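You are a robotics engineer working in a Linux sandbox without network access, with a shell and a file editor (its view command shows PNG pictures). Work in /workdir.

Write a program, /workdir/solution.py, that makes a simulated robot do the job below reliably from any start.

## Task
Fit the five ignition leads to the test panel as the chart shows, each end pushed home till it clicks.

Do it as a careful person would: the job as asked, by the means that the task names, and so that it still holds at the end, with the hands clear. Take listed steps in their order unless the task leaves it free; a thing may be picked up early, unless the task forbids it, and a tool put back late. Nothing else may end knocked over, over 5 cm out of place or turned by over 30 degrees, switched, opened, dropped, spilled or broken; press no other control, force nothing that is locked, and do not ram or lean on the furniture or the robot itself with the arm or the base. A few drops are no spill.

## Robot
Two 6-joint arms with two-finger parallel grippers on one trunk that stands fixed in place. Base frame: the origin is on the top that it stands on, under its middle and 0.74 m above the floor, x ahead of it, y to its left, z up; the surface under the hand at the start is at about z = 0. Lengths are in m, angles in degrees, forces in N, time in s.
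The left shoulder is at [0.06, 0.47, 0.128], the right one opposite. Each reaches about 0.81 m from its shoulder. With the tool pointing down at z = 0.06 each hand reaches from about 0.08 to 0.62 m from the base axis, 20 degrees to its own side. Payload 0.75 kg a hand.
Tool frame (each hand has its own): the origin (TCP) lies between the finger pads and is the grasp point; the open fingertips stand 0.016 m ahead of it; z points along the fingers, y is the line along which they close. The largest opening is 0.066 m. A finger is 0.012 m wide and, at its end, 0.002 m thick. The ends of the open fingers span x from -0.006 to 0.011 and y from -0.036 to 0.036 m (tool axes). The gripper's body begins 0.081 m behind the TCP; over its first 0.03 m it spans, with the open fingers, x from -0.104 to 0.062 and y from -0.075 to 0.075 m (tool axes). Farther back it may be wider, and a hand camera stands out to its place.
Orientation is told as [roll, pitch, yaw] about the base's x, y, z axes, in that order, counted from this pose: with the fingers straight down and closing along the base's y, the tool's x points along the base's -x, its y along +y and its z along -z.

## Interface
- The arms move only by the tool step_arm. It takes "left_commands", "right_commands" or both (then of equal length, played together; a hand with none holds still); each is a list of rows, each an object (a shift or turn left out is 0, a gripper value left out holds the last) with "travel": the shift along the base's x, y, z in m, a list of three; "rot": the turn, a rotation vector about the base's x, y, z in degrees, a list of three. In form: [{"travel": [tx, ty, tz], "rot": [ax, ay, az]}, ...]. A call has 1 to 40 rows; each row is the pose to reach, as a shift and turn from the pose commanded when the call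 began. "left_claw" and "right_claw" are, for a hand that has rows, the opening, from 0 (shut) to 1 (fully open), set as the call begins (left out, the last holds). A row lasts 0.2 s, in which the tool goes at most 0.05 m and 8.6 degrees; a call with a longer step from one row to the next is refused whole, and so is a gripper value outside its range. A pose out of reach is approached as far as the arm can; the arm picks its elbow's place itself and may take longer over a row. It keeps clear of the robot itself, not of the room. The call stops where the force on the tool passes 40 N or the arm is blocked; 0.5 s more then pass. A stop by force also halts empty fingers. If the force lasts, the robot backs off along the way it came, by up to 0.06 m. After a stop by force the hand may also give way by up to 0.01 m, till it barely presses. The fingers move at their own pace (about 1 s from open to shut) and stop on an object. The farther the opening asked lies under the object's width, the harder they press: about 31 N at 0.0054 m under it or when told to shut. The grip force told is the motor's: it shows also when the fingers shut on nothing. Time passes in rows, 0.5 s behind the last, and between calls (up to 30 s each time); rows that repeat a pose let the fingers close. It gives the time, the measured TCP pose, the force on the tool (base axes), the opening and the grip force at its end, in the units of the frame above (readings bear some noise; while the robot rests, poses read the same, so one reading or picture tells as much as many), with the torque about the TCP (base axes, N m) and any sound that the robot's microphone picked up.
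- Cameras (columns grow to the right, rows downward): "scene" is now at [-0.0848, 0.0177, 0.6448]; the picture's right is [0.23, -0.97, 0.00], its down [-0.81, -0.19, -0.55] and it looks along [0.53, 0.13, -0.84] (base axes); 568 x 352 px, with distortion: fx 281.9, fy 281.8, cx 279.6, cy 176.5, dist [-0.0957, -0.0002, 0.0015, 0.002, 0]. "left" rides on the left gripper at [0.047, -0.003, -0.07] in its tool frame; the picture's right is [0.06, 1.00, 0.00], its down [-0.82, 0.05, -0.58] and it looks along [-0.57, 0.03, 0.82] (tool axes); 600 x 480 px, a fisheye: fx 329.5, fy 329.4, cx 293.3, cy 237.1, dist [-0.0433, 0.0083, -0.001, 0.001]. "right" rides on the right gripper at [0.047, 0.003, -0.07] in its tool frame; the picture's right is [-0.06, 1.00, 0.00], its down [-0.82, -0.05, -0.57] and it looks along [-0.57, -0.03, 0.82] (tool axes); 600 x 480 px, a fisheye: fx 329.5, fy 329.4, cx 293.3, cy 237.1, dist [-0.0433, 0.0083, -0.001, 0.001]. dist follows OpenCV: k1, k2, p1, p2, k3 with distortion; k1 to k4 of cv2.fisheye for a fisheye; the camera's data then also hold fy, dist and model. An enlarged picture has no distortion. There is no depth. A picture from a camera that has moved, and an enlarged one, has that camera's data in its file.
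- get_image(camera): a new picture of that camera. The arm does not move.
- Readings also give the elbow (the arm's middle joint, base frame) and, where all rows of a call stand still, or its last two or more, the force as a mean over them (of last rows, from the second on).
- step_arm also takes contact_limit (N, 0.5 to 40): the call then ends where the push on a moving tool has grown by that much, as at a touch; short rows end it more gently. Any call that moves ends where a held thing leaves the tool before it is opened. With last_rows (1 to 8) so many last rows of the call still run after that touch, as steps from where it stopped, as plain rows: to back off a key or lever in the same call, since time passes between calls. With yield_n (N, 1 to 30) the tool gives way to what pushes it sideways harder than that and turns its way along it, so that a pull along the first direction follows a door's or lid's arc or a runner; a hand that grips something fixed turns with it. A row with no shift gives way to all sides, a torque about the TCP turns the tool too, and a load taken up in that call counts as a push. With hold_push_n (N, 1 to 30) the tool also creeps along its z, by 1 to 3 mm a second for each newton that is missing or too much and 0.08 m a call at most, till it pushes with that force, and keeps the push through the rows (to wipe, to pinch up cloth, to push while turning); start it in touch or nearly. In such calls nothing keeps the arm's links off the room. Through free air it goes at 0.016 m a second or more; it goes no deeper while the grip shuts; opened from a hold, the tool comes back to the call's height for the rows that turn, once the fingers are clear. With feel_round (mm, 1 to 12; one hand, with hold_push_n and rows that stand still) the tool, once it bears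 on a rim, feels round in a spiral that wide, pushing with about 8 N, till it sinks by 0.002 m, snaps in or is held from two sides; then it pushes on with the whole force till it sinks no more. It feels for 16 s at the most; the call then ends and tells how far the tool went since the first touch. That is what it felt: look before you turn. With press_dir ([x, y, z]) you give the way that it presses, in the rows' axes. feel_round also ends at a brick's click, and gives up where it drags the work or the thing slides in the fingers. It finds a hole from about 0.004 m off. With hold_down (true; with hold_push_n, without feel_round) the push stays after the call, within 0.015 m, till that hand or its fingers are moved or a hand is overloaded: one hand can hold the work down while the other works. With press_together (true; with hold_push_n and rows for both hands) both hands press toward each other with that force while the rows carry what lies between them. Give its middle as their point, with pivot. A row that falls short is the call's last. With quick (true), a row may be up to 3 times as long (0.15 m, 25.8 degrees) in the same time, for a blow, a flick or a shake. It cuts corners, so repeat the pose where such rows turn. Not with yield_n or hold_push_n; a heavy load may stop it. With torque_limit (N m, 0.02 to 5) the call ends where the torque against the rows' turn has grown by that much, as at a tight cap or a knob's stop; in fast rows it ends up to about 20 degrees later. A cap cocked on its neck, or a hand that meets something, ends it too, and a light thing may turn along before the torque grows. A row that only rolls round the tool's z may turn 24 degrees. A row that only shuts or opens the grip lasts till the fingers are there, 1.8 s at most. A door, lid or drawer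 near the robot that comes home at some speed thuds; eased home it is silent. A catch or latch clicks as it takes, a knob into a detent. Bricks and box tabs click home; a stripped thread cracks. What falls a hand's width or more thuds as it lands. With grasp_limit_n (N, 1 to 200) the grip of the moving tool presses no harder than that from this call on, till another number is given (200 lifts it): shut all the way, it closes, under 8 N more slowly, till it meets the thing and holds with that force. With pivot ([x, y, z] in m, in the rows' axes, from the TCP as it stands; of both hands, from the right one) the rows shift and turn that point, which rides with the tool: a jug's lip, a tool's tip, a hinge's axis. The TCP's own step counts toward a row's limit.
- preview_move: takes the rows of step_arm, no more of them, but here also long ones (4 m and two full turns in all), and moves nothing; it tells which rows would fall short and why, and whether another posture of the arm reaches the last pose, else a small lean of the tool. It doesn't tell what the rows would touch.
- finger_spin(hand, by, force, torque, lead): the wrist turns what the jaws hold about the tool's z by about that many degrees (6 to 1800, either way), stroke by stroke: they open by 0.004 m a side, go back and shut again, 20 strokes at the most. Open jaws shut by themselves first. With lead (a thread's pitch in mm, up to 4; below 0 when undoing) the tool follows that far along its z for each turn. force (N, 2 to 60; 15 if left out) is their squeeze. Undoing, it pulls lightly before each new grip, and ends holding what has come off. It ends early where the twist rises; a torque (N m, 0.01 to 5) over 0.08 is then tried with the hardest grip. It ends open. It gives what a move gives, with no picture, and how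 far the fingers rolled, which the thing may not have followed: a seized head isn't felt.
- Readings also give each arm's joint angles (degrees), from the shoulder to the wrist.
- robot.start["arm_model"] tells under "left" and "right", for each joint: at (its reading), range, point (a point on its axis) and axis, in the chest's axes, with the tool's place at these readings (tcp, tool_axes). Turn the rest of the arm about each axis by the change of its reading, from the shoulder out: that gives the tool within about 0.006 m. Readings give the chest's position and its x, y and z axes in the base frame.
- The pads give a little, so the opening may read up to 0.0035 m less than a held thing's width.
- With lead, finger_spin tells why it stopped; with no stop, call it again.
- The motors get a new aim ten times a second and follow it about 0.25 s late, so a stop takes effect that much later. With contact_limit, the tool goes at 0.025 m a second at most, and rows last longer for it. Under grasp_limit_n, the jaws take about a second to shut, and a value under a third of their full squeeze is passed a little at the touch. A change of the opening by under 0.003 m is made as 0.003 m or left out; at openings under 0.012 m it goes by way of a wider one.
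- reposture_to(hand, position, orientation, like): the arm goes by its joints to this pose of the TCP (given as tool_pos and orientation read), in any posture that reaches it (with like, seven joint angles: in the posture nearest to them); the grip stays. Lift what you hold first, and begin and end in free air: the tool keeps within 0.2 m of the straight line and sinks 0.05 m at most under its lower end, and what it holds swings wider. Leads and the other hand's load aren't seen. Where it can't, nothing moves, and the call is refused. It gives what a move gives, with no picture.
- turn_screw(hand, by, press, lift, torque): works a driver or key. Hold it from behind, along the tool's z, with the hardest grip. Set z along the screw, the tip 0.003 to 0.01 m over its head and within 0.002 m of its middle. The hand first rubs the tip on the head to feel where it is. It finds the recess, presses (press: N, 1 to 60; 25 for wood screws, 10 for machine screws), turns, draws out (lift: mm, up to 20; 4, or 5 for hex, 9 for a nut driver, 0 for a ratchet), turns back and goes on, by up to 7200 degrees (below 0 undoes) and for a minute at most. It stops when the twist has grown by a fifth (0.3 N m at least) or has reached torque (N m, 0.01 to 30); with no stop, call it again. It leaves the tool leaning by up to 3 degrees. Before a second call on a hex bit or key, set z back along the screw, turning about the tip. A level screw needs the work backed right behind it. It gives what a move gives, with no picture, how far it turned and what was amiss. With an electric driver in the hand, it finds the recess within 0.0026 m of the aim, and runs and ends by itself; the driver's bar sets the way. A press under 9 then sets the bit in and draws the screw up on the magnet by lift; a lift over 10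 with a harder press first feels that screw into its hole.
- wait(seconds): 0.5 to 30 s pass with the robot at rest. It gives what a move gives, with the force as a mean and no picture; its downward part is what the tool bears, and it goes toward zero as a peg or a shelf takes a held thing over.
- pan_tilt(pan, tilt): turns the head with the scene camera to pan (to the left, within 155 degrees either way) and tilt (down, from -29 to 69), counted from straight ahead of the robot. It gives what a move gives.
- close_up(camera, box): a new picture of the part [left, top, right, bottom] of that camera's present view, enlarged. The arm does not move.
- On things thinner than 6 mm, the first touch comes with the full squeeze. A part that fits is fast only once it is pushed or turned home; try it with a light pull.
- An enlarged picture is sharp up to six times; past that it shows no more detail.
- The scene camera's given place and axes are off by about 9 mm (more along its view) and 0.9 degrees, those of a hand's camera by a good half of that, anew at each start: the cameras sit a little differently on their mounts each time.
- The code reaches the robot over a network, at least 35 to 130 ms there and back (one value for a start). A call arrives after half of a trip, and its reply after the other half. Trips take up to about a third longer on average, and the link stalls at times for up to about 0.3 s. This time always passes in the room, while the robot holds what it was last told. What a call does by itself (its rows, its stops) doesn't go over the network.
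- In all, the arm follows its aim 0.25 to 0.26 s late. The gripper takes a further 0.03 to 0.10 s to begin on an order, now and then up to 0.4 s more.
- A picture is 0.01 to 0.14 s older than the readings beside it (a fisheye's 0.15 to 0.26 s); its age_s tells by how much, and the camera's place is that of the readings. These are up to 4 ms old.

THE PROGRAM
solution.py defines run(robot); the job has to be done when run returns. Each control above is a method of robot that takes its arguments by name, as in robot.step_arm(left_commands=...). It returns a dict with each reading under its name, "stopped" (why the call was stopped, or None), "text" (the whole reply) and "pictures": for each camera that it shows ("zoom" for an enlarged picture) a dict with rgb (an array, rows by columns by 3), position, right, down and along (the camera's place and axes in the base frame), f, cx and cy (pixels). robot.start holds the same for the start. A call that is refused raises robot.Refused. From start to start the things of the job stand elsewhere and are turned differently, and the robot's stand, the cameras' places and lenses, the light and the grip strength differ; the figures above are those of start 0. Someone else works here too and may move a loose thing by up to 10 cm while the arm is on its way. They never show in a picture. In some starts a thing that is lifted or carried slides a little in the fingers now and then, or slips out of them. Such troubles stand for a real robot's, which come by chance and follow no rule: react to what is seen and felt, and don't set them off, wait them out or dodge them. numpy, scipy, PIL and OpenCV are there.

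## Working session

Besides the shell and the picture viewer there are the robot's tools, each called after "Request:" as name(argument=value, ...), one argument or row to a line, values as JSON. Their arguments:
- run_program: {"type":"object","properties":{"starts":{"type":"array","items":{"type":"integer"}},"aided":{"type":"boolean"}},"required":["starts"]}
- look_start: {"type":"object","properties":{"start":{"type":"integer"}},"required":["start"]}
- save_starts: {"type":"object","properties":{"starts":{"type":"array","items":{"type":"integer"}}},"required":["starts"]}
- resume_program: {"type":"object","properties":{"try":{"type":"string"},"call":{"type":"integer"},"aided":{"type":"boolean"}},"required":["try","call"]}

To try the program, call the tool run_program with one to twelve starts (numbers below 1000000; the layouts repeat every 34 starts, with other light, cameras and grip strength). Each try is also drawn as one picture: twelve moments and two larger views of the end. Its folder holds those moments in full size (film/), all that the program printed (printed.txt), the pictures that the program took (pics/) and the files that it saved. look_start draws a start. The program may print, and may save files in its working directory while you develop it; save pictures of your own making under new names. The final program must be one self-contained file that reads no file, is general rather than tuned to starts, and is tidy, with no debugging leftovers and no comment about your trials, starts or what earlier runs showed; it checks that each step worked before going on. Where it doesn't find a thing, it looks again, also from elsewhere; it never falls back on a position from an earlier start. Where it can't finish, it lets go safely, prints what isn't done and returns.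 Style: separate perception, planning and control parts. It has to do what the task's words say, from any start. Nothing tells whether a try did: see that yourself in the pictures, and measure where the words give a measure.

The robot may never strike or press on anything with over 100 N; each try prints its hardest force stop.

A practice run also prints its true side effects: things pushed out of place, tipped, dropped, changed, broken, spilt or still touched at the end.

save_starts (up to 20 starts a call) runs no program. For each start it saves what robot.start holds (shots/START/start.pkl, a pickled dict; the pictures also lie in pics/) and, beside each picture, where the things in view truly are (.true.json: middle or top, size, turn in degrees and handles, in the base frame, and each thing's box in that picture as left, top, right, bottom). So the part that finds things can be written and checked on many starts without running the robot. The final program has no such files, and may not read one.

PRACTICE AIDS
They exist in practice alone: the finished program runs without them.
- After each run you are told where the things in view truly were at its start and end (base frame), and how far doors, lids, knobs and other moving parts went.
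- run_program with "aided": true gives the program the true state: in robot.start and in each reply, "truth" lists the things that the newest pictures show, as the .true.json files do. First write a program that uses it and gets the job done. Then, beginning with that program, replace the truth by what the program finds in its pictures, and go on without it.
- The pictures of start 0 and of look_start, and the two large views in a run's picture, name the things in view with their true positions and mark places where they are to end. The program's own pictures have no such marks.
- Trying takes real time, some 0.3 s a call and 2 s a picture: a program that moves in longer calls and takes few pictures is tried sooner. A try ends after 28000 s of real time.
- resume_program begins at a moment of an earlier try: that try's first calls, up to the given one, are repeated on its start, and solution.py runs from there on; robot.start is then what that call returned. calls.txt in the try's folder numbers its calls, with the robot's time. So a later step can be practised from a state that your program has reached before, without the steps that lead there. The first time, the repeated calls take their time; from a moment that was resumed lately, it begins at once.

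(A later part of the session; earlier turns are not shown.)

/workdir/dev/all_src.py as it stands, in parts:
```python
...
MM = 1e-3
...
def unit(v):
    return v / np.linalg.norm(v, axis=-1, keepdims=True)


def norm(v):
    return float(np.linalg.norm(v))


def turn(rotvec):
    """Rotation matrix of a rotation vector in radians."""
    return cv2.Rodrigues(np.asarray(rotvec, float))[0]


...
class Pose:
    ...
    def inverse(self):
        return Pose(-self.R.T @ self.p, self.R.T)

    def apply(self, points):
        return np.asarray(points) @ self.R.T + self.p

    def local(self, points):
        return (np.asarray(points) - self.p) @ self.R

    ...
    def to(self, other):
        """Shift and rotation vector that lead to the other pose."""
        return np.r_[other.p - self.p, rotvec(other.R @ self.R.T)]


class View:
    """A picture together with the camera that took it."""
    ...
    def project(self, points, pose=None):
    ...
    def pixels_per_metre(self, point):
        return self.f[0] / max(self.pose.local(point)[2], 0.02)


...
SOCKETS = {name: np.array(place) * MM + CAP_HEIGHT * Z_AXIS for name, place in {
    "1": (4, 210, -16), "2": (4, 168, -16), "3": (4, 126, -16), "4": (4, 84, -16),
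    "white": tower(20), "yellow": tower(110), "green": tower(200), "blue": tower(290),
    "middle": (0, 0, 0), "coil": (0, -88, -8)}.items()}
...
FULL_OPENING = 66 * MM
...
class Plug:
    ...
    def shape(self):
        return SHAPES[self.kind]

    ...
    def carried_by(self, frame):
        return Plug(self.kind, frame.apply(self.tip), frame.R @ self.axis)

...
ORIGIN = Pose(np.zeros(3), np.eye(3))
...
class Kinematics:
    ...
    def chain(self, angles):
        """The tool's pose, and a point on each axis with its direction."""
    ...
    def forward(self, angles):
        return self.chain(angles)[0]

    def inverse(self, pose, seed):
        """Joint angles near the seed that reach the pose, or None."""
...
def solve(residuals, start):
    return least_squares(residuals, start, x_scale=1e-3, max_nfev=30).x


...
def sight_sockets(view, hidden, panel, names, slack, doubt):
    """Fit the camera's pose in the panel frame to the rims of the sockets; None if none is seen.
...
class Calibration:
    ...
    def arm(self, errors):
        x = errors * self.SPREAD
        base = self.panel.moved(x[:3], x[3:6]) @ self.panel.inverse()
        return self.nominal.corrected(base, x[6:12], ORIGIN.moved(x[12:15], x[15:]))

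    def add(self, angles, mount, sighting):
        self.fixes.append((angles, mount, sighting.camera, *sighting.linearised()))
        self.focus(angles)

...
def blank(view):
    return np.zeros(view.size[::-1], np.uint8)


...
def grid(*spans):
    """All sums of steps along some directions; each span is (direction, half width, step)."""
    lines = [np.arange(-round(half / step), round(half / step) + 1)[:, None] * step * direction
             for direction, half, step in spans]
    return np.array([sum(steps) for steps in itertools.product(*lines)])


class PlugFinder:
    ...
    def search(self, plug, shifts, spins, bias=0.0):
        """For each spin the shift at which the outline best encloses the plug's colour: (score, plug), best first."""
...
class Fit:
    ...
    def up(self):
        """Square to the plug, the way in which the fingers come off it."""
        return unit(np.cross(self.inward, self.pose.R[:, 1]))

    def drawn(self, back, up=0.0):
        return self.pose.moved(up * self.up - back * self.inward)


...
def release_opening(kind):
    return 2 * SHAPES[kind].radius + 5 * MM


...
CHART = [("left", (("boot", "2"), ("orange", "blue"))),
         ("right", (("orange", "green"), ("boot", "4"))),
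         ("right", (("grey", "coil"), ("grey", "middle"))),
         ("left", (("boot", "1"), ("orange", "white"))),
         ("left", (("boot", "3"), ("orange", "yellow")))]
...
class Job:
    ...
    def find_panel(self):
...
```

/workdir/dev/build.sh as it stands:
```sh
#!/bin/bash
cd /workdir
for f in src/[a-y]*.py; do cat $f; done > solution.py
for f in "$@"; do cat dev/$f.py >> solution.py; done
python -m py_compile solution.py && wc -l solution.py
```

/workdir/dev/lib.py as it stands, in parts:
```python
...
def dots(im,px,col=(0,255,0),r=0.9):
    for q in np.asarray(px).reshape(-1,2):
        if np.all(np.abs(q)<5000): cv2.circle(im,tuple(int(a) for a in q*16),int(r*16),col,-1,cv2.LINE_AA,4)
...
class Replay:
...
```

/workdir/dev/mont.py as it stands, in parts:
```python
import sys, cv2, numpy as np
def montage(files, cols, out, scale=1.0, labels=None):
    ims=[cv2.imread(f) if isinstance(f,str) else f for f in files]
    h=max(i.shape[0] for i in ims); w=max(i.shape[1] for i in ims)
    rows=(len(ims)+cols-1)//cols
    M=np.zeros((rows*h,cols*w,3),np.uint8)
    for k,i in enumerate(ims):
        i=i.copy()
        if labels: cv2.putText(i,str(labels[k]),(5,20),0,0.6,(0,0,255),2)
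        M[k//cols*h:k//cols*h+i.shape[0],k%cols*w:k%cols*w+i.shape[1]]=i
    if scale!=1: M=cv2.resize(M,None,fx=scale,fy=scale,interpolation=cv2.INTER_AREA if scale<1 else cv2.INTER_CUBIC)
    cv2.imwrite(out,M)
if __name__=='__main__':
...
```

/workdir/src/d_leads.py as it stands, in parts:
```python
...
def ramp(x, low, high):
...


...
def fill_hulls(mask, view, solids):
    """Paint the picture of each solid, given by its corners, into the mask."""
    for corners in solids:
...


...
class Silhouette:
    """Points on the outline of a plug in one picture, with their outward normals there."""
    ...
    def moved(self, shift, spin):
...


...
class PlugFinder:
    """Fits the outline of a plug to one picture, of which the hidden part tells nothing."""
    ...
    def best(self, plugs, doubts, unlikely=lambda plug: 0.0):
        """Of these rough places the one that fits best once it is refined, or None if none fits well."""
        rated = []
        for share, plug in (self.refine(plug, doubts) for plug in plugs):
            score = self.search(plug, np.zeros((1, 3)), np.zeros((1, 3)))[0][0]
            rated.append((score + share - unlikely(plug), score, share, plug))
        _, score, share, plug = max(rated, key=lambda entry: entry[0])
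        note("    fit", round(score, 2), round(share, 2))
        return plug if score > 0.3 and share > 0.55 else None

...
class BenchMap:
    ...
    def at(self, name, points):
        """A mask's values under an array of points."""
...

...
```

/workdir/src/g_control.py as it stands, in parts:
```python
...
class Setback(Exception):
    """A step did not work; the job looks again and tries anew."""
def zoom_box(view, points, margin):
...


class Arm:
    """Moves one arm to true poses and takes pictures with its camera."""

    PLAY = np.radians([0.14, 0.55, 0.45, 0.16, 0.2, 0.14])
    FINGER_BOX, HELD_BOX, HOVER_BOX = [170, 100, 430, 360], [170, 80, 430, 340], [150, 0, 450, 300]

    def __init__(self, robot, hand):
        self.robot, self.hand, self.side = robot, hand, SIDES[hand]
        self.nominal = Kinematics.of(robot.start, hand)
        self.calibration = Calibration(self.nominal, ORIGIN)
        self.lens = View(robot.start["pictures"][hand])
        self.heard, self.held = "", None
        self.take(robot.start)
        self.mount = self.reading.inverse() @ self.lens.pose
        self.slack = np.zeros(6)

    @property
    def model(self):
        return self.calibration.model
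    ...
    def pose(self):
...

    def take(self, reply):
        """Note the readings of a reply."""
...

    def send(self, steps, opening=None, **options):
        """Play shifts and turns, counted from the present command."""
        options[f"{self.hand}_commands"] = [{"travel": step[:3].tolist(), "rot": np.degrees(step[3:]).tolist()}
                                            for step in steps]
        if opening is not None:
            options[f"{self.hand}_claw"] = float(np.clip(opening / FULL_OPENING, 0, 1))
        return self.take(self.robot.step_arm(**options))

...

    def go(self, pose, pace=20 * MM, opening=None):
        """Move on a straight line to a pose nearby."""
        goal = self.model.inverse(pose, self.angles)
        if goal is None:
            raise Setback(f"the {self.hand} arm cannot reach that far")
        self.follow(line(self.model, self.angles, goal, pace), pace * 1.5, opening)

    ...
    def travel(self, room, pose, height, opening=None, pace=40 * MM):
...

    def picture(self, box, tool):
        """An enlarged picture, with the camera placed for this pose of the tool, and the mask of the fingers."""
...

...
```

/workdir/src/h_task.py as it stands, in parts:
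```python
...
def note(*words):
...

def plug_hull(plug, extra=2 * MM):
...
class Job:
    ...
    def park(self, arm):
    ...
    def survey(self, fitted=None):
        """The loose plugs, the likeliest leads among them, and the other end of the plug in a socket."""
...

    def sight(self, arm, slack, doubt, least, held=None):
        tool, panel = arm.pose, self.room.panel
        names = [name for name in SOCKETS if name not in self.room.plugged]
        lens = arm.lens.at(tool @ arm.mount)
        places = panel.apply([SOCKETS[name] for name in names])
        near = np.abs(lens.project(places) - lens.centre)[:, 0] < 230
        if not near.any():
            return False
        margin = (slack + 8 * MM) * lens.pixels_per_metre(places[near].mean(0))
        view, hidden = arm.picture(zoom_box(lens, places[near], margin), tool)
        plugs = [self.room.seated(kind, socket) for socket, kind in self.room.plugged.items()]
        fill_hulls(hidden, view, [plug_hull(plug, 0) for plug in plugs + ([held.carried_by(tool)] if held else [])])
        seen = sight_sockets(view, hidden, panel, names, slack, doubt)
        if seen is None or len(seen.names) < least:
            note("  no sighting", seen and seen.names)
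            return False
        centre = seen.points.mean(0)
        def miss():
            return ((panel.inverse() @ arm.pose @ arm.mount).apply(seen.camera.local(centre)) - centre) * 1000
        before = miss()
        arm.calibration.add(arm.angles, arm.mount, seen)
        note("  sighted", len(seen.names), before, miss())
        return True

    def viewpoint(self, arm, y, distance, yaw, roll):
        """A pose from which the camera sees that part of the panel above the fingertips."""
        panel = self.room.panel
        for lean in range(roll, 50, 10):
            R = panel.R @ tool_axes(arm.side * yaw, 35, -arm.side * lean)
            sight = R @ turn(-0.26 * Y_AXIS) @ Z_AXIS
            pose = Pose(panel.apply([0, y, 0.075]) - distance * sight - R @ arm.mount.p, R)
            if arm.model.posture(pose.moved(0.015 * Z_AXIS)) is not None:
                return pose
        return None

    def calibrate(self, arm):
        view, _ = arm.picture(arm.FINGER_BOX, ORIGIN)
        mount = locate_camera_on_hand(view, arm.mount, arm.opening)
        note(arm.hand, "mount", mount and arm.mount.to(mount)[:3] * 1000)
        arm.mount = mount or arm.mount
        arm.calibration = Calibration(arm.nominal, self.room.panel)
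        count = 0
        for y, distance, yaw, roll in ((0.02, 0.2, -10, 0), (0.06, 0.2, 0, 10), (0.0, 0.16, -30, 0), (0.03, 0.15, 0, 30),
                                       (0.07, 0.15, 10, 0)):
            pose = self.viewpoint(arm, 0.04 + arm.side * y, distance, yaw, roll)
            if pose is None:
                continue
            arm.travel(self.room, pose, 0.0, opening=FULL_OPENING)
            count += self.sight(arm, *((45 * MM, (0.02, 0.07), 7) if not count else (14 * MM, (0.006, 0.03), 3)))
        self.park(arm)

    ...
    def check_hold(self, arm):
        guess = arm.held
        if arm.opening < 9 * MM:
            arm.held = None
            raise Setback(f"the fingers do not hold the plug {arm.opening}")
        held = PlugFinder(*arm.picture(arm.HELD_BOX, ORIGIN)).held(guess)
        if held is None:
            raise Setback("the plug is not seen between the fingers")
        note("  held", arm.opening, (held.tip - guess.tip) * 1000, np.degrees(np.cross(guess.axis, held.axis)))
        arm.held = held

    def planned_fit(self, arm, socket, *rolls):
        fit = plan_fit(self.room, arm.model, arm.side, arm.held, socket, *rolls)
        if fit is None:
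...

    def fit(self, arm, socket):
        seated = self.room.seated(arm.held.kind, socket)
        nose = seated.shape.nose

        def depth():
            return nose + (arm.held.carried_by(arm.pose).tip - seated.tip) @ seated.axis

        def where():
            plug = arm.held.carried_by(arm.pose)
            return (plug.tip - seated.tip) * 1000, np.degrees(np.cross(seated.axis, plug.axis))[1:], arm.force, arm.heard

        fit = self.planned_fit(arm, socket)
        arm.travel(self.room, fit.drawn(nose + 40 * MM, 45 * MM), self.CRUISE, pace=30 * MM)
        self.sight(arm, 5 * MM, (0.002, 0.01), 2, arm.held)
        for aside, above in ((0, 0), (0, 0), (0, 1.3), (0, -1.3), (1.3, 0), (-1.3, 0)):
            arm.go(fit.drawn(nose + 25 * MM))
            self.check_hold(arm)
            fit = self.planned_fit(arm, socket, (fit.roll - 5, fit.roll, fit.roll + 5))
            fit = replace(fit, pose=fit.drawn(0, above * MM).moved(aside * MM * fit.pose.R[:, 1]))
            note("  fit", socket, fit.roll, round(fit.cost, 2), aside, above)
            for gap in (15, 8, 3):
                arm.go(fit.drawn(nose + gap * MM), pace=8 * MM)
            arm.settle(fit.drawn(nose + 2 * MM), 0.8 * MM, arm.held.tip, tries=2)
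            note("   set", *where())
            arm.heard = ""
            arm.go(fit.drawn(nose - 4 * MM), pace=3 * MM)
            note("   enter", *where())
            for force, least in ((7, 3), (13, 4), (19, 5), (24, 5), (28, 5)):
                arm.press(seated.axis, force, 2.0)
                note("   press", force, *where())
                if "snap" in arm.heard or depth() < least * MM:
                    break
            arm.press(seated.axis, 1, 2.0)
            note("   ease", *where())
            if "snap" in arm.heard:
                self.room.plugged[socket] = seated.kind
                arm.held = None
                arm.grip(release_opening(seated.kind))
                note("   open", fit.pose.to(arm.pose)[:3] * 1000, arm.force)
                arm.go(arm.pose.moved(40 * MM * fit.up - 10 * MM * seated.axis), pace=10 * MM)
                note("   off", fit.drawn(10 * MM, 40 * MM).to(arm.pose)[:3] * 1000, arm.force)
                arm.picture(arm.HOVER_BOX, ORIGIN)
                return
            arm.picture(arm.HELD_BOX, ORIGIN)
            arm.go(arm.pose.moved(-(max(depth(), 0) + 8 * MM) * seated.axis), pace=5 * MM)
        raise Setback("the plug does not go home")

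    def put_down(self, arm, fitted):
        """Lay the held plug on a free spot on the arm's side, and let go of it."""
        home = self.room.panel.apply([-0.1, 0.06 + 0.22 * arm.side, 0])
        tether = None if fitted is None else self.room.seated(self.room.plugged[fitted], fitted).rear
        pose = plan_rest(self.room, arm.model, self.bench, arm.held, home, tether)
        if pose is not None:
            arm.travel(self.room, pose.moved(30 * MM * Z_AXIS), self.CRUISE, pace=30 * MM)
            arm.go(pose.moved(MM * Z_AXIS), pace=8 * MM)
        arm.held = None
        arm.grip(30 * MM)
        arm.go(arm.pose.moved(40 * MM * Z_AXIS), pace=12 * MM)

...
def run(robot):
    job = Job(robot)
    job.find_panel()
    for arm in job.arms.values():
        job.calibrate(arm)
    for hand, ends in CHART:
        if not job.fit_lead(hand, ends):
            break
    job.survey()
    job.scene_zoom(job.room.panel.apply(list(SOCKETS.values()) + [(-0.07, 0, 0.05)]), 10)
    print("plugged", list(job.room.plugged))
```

```bash
cd /workdir && cp src/g_control.py dev/old_g_control.txt && cp src/h_task.py dev/old_h_task.txt && python - <<'E'
s=open('src/g_control.py').read()
s=s.replace('''    PLAY = np.radians([0.14, 0.55, 0.45, 0.16, 0.2, 0.14])
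''','''    PLAY = np.radians([0.15, 0.6, 0.45, 0.15, 0.2, 0.18])     # by which friction makes each joint lag
    STIFFNESS = np.array([68.0, 200, 240, 45, 120, 8])         # of each joint, in N m a radian
    TURNING = np.radians(0.1)                                  # a joint's step that is worth a reversal
    MOST_LAG = 63 * MM                                         # beyond this a push needs hold_push_n
''')
s=s.replace('''        self.slack = np.zeros(6)

    @property
    def model''','''        self.aim, self.slack = self.angles, np.zeros(6)

    @property
    def model''')
a=s.index('    def send(self'); b=s.index('    def go(self')
s=s[:a]+'''    def drive(self, aims, opening=None, **options):
        """Command these joint angles, one set a row. Returns why the call was stopped, or None."""
        origin = self.nominal.forward(self.aim)
        steps = [origin.to(self.nominal.forward(aim)) for aim in aims]
        options[f"{self.hand}_commands"] = [{"travel": step[:3].tolist(), "rot": np.degrees(step[3:]).tolist()}
                                            for step in steps]
        if opening is not None:
            options[f"{self.hand}_claw"] = float(np.clip(opening / FULL_OPENING, 0, 1))
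        stopped = self.take(self.robot.step_arm(**options))["stopped"]
        self.aim, self.slack = (self.angles, np.zeros(6)) if stopped else (aims[-1], self.slack)
        return stopped

    def rows(self, aims, pace):
        """The way from the present command through these aims, cut into steps that fit into a row."""
        rows = [self.aim]
        for aim in aims:
            step = self.nominal.forward(rows[-1]).to(self.nominal.forward(aim))
            count = int(max(norm(step[:3]) / pace, norm(step[3:]) / 0.11) + 0.999) or 1
            rows += list(np.linspace(rows[-1], aim, count + 1)[1:])
        return rows[1:]

    def grip(self, opening):
        self.drive([self.aim], opening)

    def follow(self, path, pace=40 * MM, opening=None):
        """Pass through these postures; each joint's command leads by the play that it has to take up."""
        start = before = self.aim - self.PLAY * self.slack
        aims = []
        for angles in path:
            self.slack = np.clip(self.slack + (angles - before) / self.TURNING, -1, 1)
            aims.append(angles + self.PLAY * self.slack)
            before = angles
        rows = self.rows(aims, pace)
        for first in range(0, len(rows), 30):
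            part = rows[first:first + 30]
            stopped = self.drive(part + part[-1:], opening)
            if stopped:
                raise Setback(f"the {self.hand} arm was {stopped}")
        trust = 0.6 + 0.4 * ramp(np.abs(before - start).max(), 0.03, 0.1)
        self.aim = self.aim + trust * (self.angles - before)

    def wound(self, pose, point, force):
        """The aim at which the joints are wound up so that a point of the tool at this pose presses with that force."""
        angles = self.model.inverse(pose, self.angles)
        if angles is None:
            raise Setback(f"the {self.hand} arm cannot reach that far")
        tool, points, axes = self.model.chain(angles)
        jacobian = np.c_[np.cross(axes, tool.apply(point) - points), axes].T
        onward = angles - self.angles + np.linalg.solve(jacobian, np.r_[0.3 * MM * force, 0, 0, 0])
        return angles + self.PLAY * np.clip(onward / self.TURNING, -1, 1) + force @ jacobian[:3] / self.STIFFNESS

    def lag(self, aim):
        return self.nominal.forward(aim).p - self.reading.p

    def lean(self, poses, point, forces):
        """Go through these poses, a row each, while a point of the tool presses with these forces."""
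        aims = [self.wound(pose, point, force) for pose, force in zip(poses, forces)]
        self.drive(self.rows(aims, 25 * MM) + aims[-1:] * 2)

    def push(self, pose, point, force):
        """Make for this pose while a point of the tool presses straight on with that force."""
        aim = self.wound(pose, point, force)
        share = min(self.MOST_LAG / norm(self.lag(aim)), 1)
        self.lean([pose] * 3, point, [share * force] * 3)
        if share < 1:
            way = unit(self.lag(aim) - self.lag(self.wound(pose, point, 0.9 * force)))
            self.drive(self.rows([aim], 40 * MM) + [aim] * 7, hold_push_n=float(force @ way), press_dir=way.tolist())

    def relax(self):
        """Stop pressing."""
        self.slack = np.zeros(6)
        self.drive(self.rows([self.angles] * 2, 25 * MM))

'''+s[b:]
open('src/g_control.py','w').write(s)

s=open('src/h_task.py').read()
a=s.index('    def sight(self'); b=s.index('    def viewpoint(self')
s=s[:a]+'''    def look_at_sockets(self, arm, slack):
        lens = arm.lens.at(arm.pose @ arm.mount)
        places = self.room.panel.apply(list(SOCKETS.values()))
        near = np.abs(lens.project(places) - lens.centre)[:, 0] < 230
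        margin = (slack + 8 * MM) * lens.pixels_per_metre(places[near].mean(0))
        return arm.picture(zoom_box(lens, places[near], margin), arm.pose)

    def sight(self, arm, view, hidden, slack, doubt, least):
        panel = self.room.panel
        names = [name for name in SOCKETS if name not in self.room.plugged]
        fill_hulls(hidden, view, [plug_hull(self.room.seated(kind, socket), 0) for socket, kind in self.room.plugged.items()])
        seen = sight_sockets(view, hidden, panel, names, slack, doubt)
        if seen is None or len(seen.names) < least:
            note("  no sighting", seen and seen.names)
            return False
        centre = seen.points.mean(0)
        def miss():
            return ((panel.inverse() @ arm.pose @ arm.mount).apply(seen.camera.local(centre)) - centre) * 1000
        before = miss()
        arm.calibration.add(arm.angles, arm.mount, seen)
        note("  sighted", seen.names if len(seen.names) < 4 else len(seen.names), before, miss())
        return True

'''+s[b:]
s=s.replace('''            count += self.sight(arm, *((45 * MM, (0.02, 0.07), 7) if not count else (14 * MM, (0.006, 0.03), 3)))
''','''            slack, doubt, least = (45 * MM, (0.02, 0.07), 7) if not count else (14 * MM, (0.006, 0.03), 3)
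            count += self.sight(arm, *self.look_at_sockets(arm, slack), slack, doubt, least)
''')
s=s.replace('''        held = PlugFinder(*arm.picture(arm.HELD_BOX, ORIGIN)).held(guess)
''','''        view, hidden = arm.picture(arm.HELD_BOX, ORIGIN)
        held = PlugFinder(view, hidden).held(guess)
''').replace('''        arm.held = held

''','''        arm.held = held
        return view.at(arm.pose @ arm.mount), hidden | Silhouette(view, held, hidden).mask

''')
a=s.index('    def fit(self'); b=s.index('    def put_down(self')
s=s[:a]+'''    def fit(self, arm, socket):
        seated = self.room.seated(arm.held.kind, socket)
        nose = seated.shape.nose

        def depth():
            return nose + (arm.held.carried_by(arm.pose).tip - seated.tip) @ seated.axis

        def astray():
            return norm(np.cross(arm.held.carried_by(arm.pose).tip - seated.tip, seated.axis))

        def where():
            plug = arm.held.carried_by(arm.pose)
            return ((plug.tip - seated.tip) @ self.room.panel.R + [nose, 0, 0]) * 1000, np.degrees(np.cross(seated.axis, plug.axis))[1:], arm.force, arm.heard

        def enter():
            for gap in (10, 3):
                arm.go(fit.drawn(nose + gap * MM), pace=4 * MM)
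            note("   set", *where())
            poses = [fit.drawn(nose - gap * MM) for gap in (-1, 1, 3)]
            forces = [np.zeros(3)] * 3
            for force, radius in ((4, 1.5), (7, 2.5), (10, 2.5)):
                centre = fit.drawn(nose - max(depth(), MM) - 2 * MM)
                ring = [radius * MM * turn(a * seated.axis) @ fit.up for a in np.linspace(0, 2 * np.pi, 9)]
                poses += [centre] * 2 + [centre.moved(shift) for shift in ring] + [centre]
                forces += [force * seated.axis] * 12
                arm.lean(poses, arm.held.tip, forces)
                note("   wiggle", force, *where())
                if astray() > 4 * MM or depth() > 4 * MM:
                    break
                poses, forces = [], []
            return depth() > 4 * MM and astray() < 3 * MM

        def push_home():
            force = 10
            while force <= 30 and astray() < 4 * MM and depth() < nose + 8 * MM and "snap" not in arm.heard:
                before = depth()
                lead = np.clip(nose + MM - before, MM, 3.5 * MM)
                arm.push(fit.drawn(nose - before - lead), arm.held.tip, force * seated.axis)
                note("   push", force, *where())
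                force += 4 * (depth() - before < 2 * MM)
            return "snap" in arm.heard

        fit = self.planned_fit(arm, socket)
        arm.travel(self.room, fit.drawn(nose + 40 * MM, 25 * MM), self.CRUISE, pace=30 * MM)
        for aside, above in ((0, 0), (0, 0), (0, 1.5), (0, -1.5), (1.5, 0), (-1.5, 0)):
            arm.go(fit.drawn(nose + 22 * MM))
            self.sight(arm, *self.check_hold(arm), 4 * MM, (0.002, 0.01), 1)
            fit = self.planned_fit(arm, socket, (fit.roll - 5, fit.roll, fit.roll + 5))
            fit = replace(fit, pose=fit.drawn(0, above * MM).moved(aside * MM * fit.pose.R[:, 1]))
            note("  fit", socket, fit.roll, round(fit.cost, 2), aside, above)
            arm.heard = ""
            home = enter() and push_home()
            arm.relax()
            note("   ease", *where())
            if home:
                self.room.plugged[socket] = seated.kind
                arm.held = None
                before = arm.pose
                arm.grip(release_opening(seated.kind))
                note("   open", before.to(arm.pose)[:3] * 1000, arm.force)
                goal = arm.pose.moved(40 * MM * fit.up - 10 * MM * seated.axis)
                arm.go(goal, pace=10 * MM)
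                note("   off", goal.to(arm.pose)[:3] * 1000, arm.force)
                return
            arm.picture(arm.HELD_BOX, ORIGIN)
            arm.go(arm.pose.moved(-(max(depth(), 0) + 8 * MM) * seated.axis), pace=5 * MM)
        raise Setback("the plug does not go home")

'''+s[b:]
s=s.replace("    job.survey()\n    job.scene_zoom","    for arm in job.arms.values():\n        job.park(arm)\n    job.scene_zoom")
open('src/h_task.py','w').write(s)
E
sed -i '/note("    fit"/d' src/d_leads.py; sed -i 's/        return plug if score > 0.3 and share > 0.55 else None/        self.rating = round(score, 2), round(share, 2)\n&/' src/d_leads.py; dev/build.sh logproxy; grep -n "\.send\|\.press" src/*.py
```

```text
1721 solution.py
```

Request:
run_program(
  starts=[0,4,16],
  aided=true,
)

```text
start 0: the program ran to its end; ended at 299 s after 158 calls; force stops 0; side effects: none; picture: runs/021_start0/film.png
truly, at the start (base frame, m): orange plug lead middle [0.218, 0.046, 0.003]; orange tower plug middle [0.3, 0.136, 0.008], turned -52.0 degrees; spark plug boot middle [0.326, 0.103, 0.009], turned -52.0 degrees; orange plug lead middle [0.237, 0.258, 0.003]; orange tower plug middle [0.358, 0.281, 0.008], turned -89.0 degrees; spark plug boot middle [0.359, 0.239, 0.009], turned -89.0 degrees; orange plug lead middle [0.298, 0.442, 0.003]; orange tower plug middle [0.417, 0.413, 0.008], turned -113.0 degrees; spark plug boot middle [0.401, 0.375, 0.009], turned -113.0 degrees; orange plug lead middle [0.413, -0.412, 0.003]; orange tower plug middle [0.535, -0.426, 0.008], turned -106.0 degrees; spark plug boot middle [0.524, -0.466, 0.009], turned -106.0 degrees; grey coil lead middle [0.226, -0.186, 0.003]; grey tower plug middle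 [0.346, -0.175, 0.008], turned -95.0 degrees; grey tower plug middle [0.343, -0.217, 0.008], turned -95.0 degrees
truly, at the end (base frame, m): orange plug lead middle [0.323, -0.035, 0.043]; orange tower plug middle [0.424, -0.114, 0.049], turned -92.0 degrees; spark plug boot middle [0.427, 0.043, 0.062], turned -89.0 degrees; orange plug lead middle [0.237, 0.258, 0.003]; orange tower plug middle [0.358, 0.281, 0.008], turned -89.0 degrees; spark plug boot middle [0.359, 0.239, 0.009], turned -89.0 degrees; orange plug lead middle [0.298, 0.442, 0.003]; orange tower plug middle [0.417, 0.413, 0.008], turned -113.0 degrees; spark plug boot middle [0.401, 0.375, 0.009], turned -113.0 degrees; orange plug lead middle [0.316, -0.094, 0.047]; orange tower plug middle [0.423, -0.154, 0.067], turned -91.0 degrees; spark plug boot middle [0.428, -0.041, 0.062], turned -89.0 degrees; grey coil lead middle [0.305, -0.224, 0.025]; grey tower plug middle [0.423, -0.213, 0.07], turned -90.0 degrees; grey tower plug middle [0.422, -0.251, 0.007], turned -90.0 degrees; ball bearing middle [0.245, -0.735, 0.007], turned -90.0 degrees
plugged ['2', 'blue', 'green', '4', 'coil']
real 413 s, in calls 374 s, cpu 26 s

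start 4: the program ran to its end; ended at 536 s after 276 calls; force stops 0; side effects: none; picture: runs/021_start4/film.png
truly, at the start (base frame, m): orange plug lead middle [0.175, 0.183, 0.004]; orange tower plug middle [0.279, 0.245, 0.013], turned -70.0 degrees; spark plug boot middle [0.296, 0.211, 0.009], turned -68.0 degrees; orange plug lead middle [0.288, 0.27, 0.003]; orange tower plug middle [0.41, 0.281, 0.008], turned -94.0 degrees; spark plug boot middle [0.407, 0.241, 0.009], turned -95.0 degrees; orange plug lead middle [0.283, 0.463, 0.003]; orange tower plug middle [0.405, 0.452, 0.008], turned -105.0 degrees; spark plug boot middle [0.394, 0.412, 0.009], turned -105.0 degrees; orange plug lead middle [0.226, -0.292, 0.003]; orange tower plug middle [0.336, -0.347, 0.008], turned -126.0 degrees; spark plug boot middle [0.311, -0.381, 0.009], turned -126.0 degrees; grey coil lead middle [0.141, -0.18, 0.003]; grey tower plug middle [0.262, -0.189, 0.008], turned -104.0 degrees; grey tower plug middle [0.251, -0.229, 0.008], turned -104.0 degrees
truly, at the end (base frame, m): orange plug lead middle [0.274, 0.015, 0.036]; orange tower plug middle [0.374, -0.064, 0.049], turned -91.0 degrees; spark plug boot middle [0.377, 0.093, 0.062], turned -89.0 degrees; orange plug lead middle [0.279, 0.042, 0.056]; orange tower plug middle [0.374, -0.045, 0.088], turned -91.0 degrees; spark plug boot middle [0.377, 0.135, 0.062], turned -89.0 degrees; orange plug lead middle [0.27, -0.018, 0.077]; orange tower plug middle [0.374, -0.086, 0.107], turned -90.0 degrees; spark plug boot middle [0.377, 0.051, 0.062], turned -90.0 degrees; orange plug lead middle [0.267, -0.044, 0.046]; orange tower plug middle [0.374, -0.104, 0.067], turned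 -90.0 degrees; spark plug boot middle [0.378, 0.009, 0.062], turned -89.0 degrees; grey coil lead middle [0.263, -0.115, 0.055]; grey tower plug middle [0.373, -0.163, 0.07], turned -90.0 degrees; grey tower plug middle [0.374, -0.075, 0.078], turned -89.0 degrees; short shaft middle [0.32, -0.717, 0.046], turned -90.0 degrees
plugged ['2', 'blue', 'green', '4', 'coil', 'middle', '1', 'white', '3', 'yellow']
real 736 s, in calls 676 s, cpu 40 s

start 16: the program ran to its end; ended at 288 s after 152 calls; force stops 0; side effects: none; picture: runs/021_start16/film.png
truly, at the start (base frame, m): orange plug lead middle [0.22, 0.061, 0.003]; orange tower plug middle [0.312, 0.141, 0.008], turned -59.0 degrees; spark plug boot middle [0.334, 0.105, 0.009], turned -59.0 degrees; orange plug lead middle [0.426, 0.278, 0.003]; orange tower plug middle [0.547, 0.292, 0.008], turned -93.0 degrees; spark plug boot middle [0.545, 0.25, 0.009], turned -93.0 degrees; orange plug lead middle [0.426, 0.402, 0.003]; orange tower plug middle [0.547, 0.382, 0.008], turned -109.0 degrees; spark plug boot middle [0.534, 0.342, 0.009], turned -109.0 degrees; orange plug lead middle [0.269, -0.475, 0.003]; orange tower plug middle [0.376, -0.415, 0.008], turned -71.0 degrees; spark plug boot middle [0.39, -0.455, 0.009], turned -71.0 degrees; grey coil lead middle [0.216, -0.235, 0.003]; grey tower plug middle [0.314, -0.164, 0.008], turned -64.0 degrees; grey tower plug middle [0.333, -0.201, 0.008], turned -64.0 degrees
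truly, at the end (base frame, m): orange plug lead middle [0.323, -0.035, 0.043]; orange tower plug middle [0.424, -0.114, 0.049], turned -92.0 degrees; spark plug boot middle [0.428, 0.043, 0.062], turned -89.0 degrees; orange plug lead middle [0.426, 0.278, 0.003]; orange tower plug middle [0.547, 0.292, 0.008], turned -93.0 degrees; spark plug boot middle [0.545, 0.25, 0.009], turned -93.0 degrees; orange plug lead middle [0.426, 0.402, 0.003]; orange tower plug middle [0.547, 0.382, 0.008], turned -109.0 degrees; spark plug boot middle [0.534, 0.342, 0.009], turned -109.0 degrees; orange plug lead middle [0.316, -0.095, 0.046]; orange tower plug middle [0.424, -0.154, 0.067], turned -91.0 degrees; spark plug boot middle [0.427, -0.041, 0.062], turned -89.0 degrees; grey coil lead middle [0.309, -0.227, 0.026]; grey tower plug middle [0.423, -0.213, 0.07], turned -90.0 degrees; grey tower plug middle [0.424, -0.209, 0.007], turned -69.0 degrees; ball bearing middle [0.245, -0.735, 0.007], turned -90.0 degrees
plugged ['2', 'blue', 'green', '4', 'coil']
real 412 s, in calls 372 s, cpu 27 s
```

```bash
cd /workdir && grep -v "lying\|  grip\|down\|shut\|survey\|margin" runs/021_start0/notes.txt | cut -c1-130 | sed -n '14,200p'; tail -3 runs/021_start16/notes.txt
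```

```text
[31] left boot 2 [-76.6 248.2   8.5] 37
[39]   held 0.0154 [-0.4  0.5  0.6] [-0.3  0.  -0.6]
[42]   held 0.0154 [-0.5 -0.  -0.6] [ 0.  -1.5  0.1]
[42]   sighted ['2'] [-6.6 -0.   3.1] [-6.7 -0.3  2.6]
[42]   fit 2 0 0.0 0 0
[44]    set [-3.  -0.9  0.3] [ 0.4 -0.1] [-3.   7.1 -0.5] 
[45]    wiggle 4 [ 8.5 -0.2 -0.1] [-0.5 -0.5] [-3.7  3.  -1.2] 
[46]    push 10 [15.2 -0.   0.1] [-0.7 -1. ] [-12.3   5.7  -2.1] 
[47]    push 10 [16.4 -0.1  0.1] [-0.2 -0.3] [-19.3  11.7   1. ] 
[48]    push 14 [17.1 -0.2 -0.1] [-0.1 -0.1] [-22.1  10.    0.7] 
[50]    push 18 [22.2 -0.2 -0.1] [-0.6 -0.4] [-23.2   8.    0.1] snap
[51]    ease [22.5 -0.1 -0.2] [-0.6 -0.3] [ 0.7  2.8 -2.1] snap
[52]    open [-0.3 -0.3  0.1] [-0.   0.1  0.2]
[53]    off [-1.1 -2.9 -6.6] [ 0.9 -0.6 -4.1]
[56] left orange blue [-93.9 322.3   7.5] 59
[64]   held 0.0128 [-0.   0.2  0.9] [-0.2  0.1 -0.3]
[67]   held 0.0128 [ 0.3  0.1 -0.4] [-0.1  0.2 -0.2]
[67]   sighted ['blue'] [-7.9  1.1  2.3] [-7.8  0.9  2.4]
[67]   fit blue 25 0.29 0 0
[69]    set [-3.3 -0.4 -1.1] [-0.  -0.2] [-3.6 10.4  0.2] 
[70]    wiggle 4 [4.2 0.3 0.2] [-0.2 -0.1] [-6.3  8.1 -0.9] 
[72]    push 10 [ 8.8 -0.   0.2] [-0.4 -0.6] [-13.6   7.6  -0.3] 
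[74]    push 10 [ 9.3 -0.1  0.2] [-0.3 -0.5] [-15.4   8.1   1.9] 
[76]    push 14 [13.6  0.2  0.3] [-0.5 -0.6] [-18.8   7.7   0.1] snap
[77]    ease [13.7  0.1  0.2] [-0.7 -0.6] [ 2.7 -5.1 -0.9] snap
[78]    open [0.7 0.2 0.4] [ 2.8 -5.5  0.3]
[79]    off [-1.1 -1.1 -6.3] [  5.3 -11.5  -2.6]
[83] right orange green [ 131.8 -309.6    7.5] -16
[92]   held 0.0134 [ 0.4 -0.3  0.9] [ 0.3 -0.3  0.5]
[95]   held 0.0134 [-0.5  0.1 -1.2] [-0.1 -2.4 -0.2]
[95]   sighted ['green'] [-7.   0.2  3.3] [-7.  -0.   3.1]
[95]   fit green 0 0.0 0 0
[97]    set [-3.4 -1.1 -0.5] [ 0. -0.] [-2.8 -4.5  0. ] 
[98]    wiggle 4 [ 4.5 -0.2 -0.1] [0.3 0.2] [-3.1 -0.6 -2. ] 
[99]    push 10 [ 9.6  0.4 -0.4] [-0.   0.2] [-13.7  -4.7  -0.6] 
[100]    push 10 [12.7  0.3 -0.4] [-0.   0.3] [-16.4  -5.9  -0. ] 
[101]    push 10 [13.8  0.2 -0.3] [0.1 0.2] [-16.   -6.1   0.8] snap
[102]    ease [13.8  0.  -0.4] [0.1 0.2] [1.5 1.6 0.6] snap
[103]    open [-0.6  0.6 -0.4] [-1.2 -1.2 -0.6]
[104]    off [ 0.5  0.3 -2.5] [ 0.6  1.  -3.8]
[107] right boot 4 [ -38.5 -215.3    8.5] -44
[116]   held 0.0145 [-0.6 -0.3  0.9] [ 0.1 -0.2  0.3]
[119]   held 0.0145 [-0.1 -0.2  0. ] [ 0.1 -0.2  0.2]
[119]   sighted ['4'] [-7.7  0.3  2.1] [-6.7  0.2  2.5]
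[119]   fit 4 0 0.0 0 0
[121]    set [-2.5 -0.9  0.9] [-0.1 -0.2] [-2.9 -7.2 -0.1] 
[122]    wiggle 4 [ 7.4 -0.6 -0.2] [-0.4 -0.1] [-2.3  0.2 -0.8] 
[123]    push 10 [14.  -0.2 -0.3] [-0.4  1. ] [-9.8 -2.  -2.8] 
[124]    push 10 [15.8 -0.1 -0.3] [-0.2  0.5] [-17.1  -9.1  -0.2] 
[125]    push 14 [16.7 -0.1 -0.3] [-0.2  0.3] [-21.3  -8.6  -0. ] 
[127]    push 18 [20.3 -0.2 -0. ] [-0.4  0.5] [-21.8  -5.1  -1.1] 
[129]    push 18 [22.9 -0.1 -0.2] [-0.5  0.3] [-22.4  -2.6   0.7] snap
[130]    ease [23.  -0.4 -0.3] [-0.8  0.2] [2.  3.2 3.4] snap
[131]    open [ 0.1 -0.1  0.1] [-1.  -2.  -0.7]
[132]    off [ 1.3 -1.  -6.2] [ 1.2  1.6 -3.2]
[135] right grey coil [-59.2 -51.6   7.5] -2
[142]   held 0.0134 [ 0.4 -0.3 -0.4] [0.2 0.1 0.5]
[145]   held 0.0134 [-0.3  0.   0.3] [-0.  -0.5 -0. ]
[145]   sighted ['coil'] [-7.2 -0.1  3.1] [-7.1  0.1  2.9]
[145]   fit coil 0 0.0 0 0
[147]    set [-2.7 -0.   0.5] [-0.2  0.1] [-4.2 -2.8 -2. ] 
[148]    wiggle 4 [ 5.3 -0.2 -0.1] [ 0. -0.] [-6.  -3.4 -1.4] 
[149]    push 10 [ 9.8 -0.1  0. ] [-0.1  0.3] [-12.2  -2.7  -2.3] 
[150]    push 10 [12.8  0.2  0.1] [0.  0.1] [-16.4  -5.2  -0.3] 
[151]    push 10 [13.4 -0.1 -0.2] [ 0. -0.] [-15.8  -4.4   1.5] snap
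[152]    ease [13.4 -0.2 -0.3] [-0.1 -0.1] [1.2 2.  5.2] snap
[153]    open [ 0.5 -0.3  0.3] [0.6 0.5 1. ]
[154]    off [ 0.4  0.6 -1.4] [ 1.   1.  -3.4]
[157] no grip [(array([ 449.5, -240.5,    7.5]), -3.1638004716654273)]
[151] survey 6 plugs [2, 2, 6]
[151]   free end margin 24.8
[151] no grip [(array([ 439.6, -205.8,    7.5]), 17.035824606451023)]
```

View /workdir/runs/021_start4/film.png

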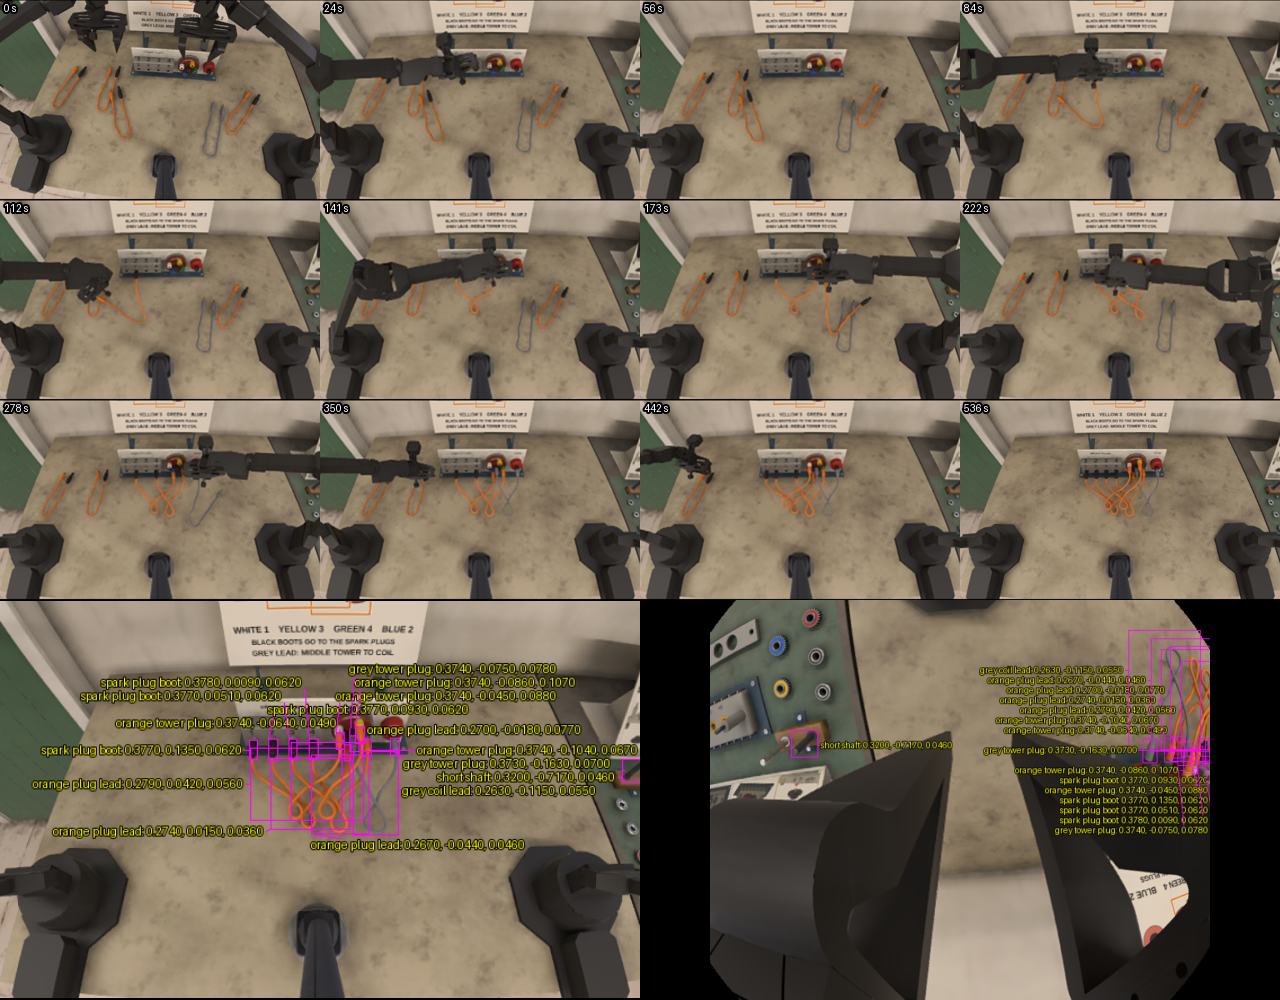

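```bash
cd /workdir && cat > dev/v1.py <<'E'
import sys; sys.path.insert(0,'/workdir/dev')
from lib import *
def note(*a): pass
import lib; lib.note=note
ims=[]
for run in sys.argv[1:]:
    R=Replay(run); job=Job(R); job.find_panel()
    r=R.log[-1][2]; view=View(r['pictures']['zoom'],job.scene.pose); print(run,view.rgb.shape,view.pixels_per_metre(job.room.panel.p))
    kinds={s:k for _,e in CHART for k,s in e}
    seen=sight_sockets(view,blank(view),job.room.panel,list(SOCKETS),3*MM,(0.001,0.002)); print(' open',seen and seen.names)
    im=view.rgb[:,:,::-1].copy(); F=PlugFinder(view,blank(view))
    for s,k in kinds.items():
        p=job.room.seated(k,s); sc,q=F.search(p,grid((p.axis,14*MM,0.5*MM)),np.zeros((1,3)))[0]; s0=F.search(p,np.zeros((1,3)),np.zeros((1,3)))[0][0]
        print('  ',s,round(s0,2),round(sc,2),round((q.tip-p.tip)@p.axis*1000,1),end=';')
        dots(im,view.project(Silhouette(view,p,blank(view)).points[::2]),(0,255,0),0.5)
    print(); ims.append(im)
montage(ims,2,'view/m1.png',1.0,sys.argv[1:])
E
python dev/v1.py 021_start4 021_start0 021_start16
```

```text
021_start4 (351, 568, 3) 1511.3534240824297
 open None
   2 0.38 0.4 1.0;   blue 0.48 0.48 0.0;   green 0.42 0.42 0.0;   4 0.47 0.49 1.0;   coil 0.38 0.38 -0.5;   middle 0.47 0.47 0.0;   1 0.39 0.39 0.0;   white 0.44 0.46 -12.0;   3 0.48 0.48 0.5;   yellow 0.37 0.4 9.5;
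021_start0 (351, 568, 3) 1493.4891811978734
 open ['1', '3', 'white', 'yellow', 'middle']
   2 0.41 0.44 -2.0;   blue 0.42 0.42 0.0;   green 0.44 0.45 -1.0;   4 0.48 0.51 1.0;   coil 0.39 0.42 -1.0;   middle 0.07 0.14 -13.5;   1 0.07 0.17 -2.0;   white 0.08 0.2 10.5;   3 0.11 0.29 10.0;   yellow 0.13 0.33 9.5;
021_start16 (351, 568, 3) 1496.231527809916
 open ['1', '3', 'yellow', 'middle']
   2 0.42 0.45 1.5;   blue 0.44 0.44 -0.5;   green 0.48 0.48 -0.5;   4 0.44 0.45 0.5;   coil 0.39 0.39 -0.5;   middle 0.07 0.13 -13.5;   1 0.06 0.16 -2.5;   white 0.06 0.19 10.5;   3 0.1 0.27 9.5;   yellow 0.11 0.32 9.5;
```

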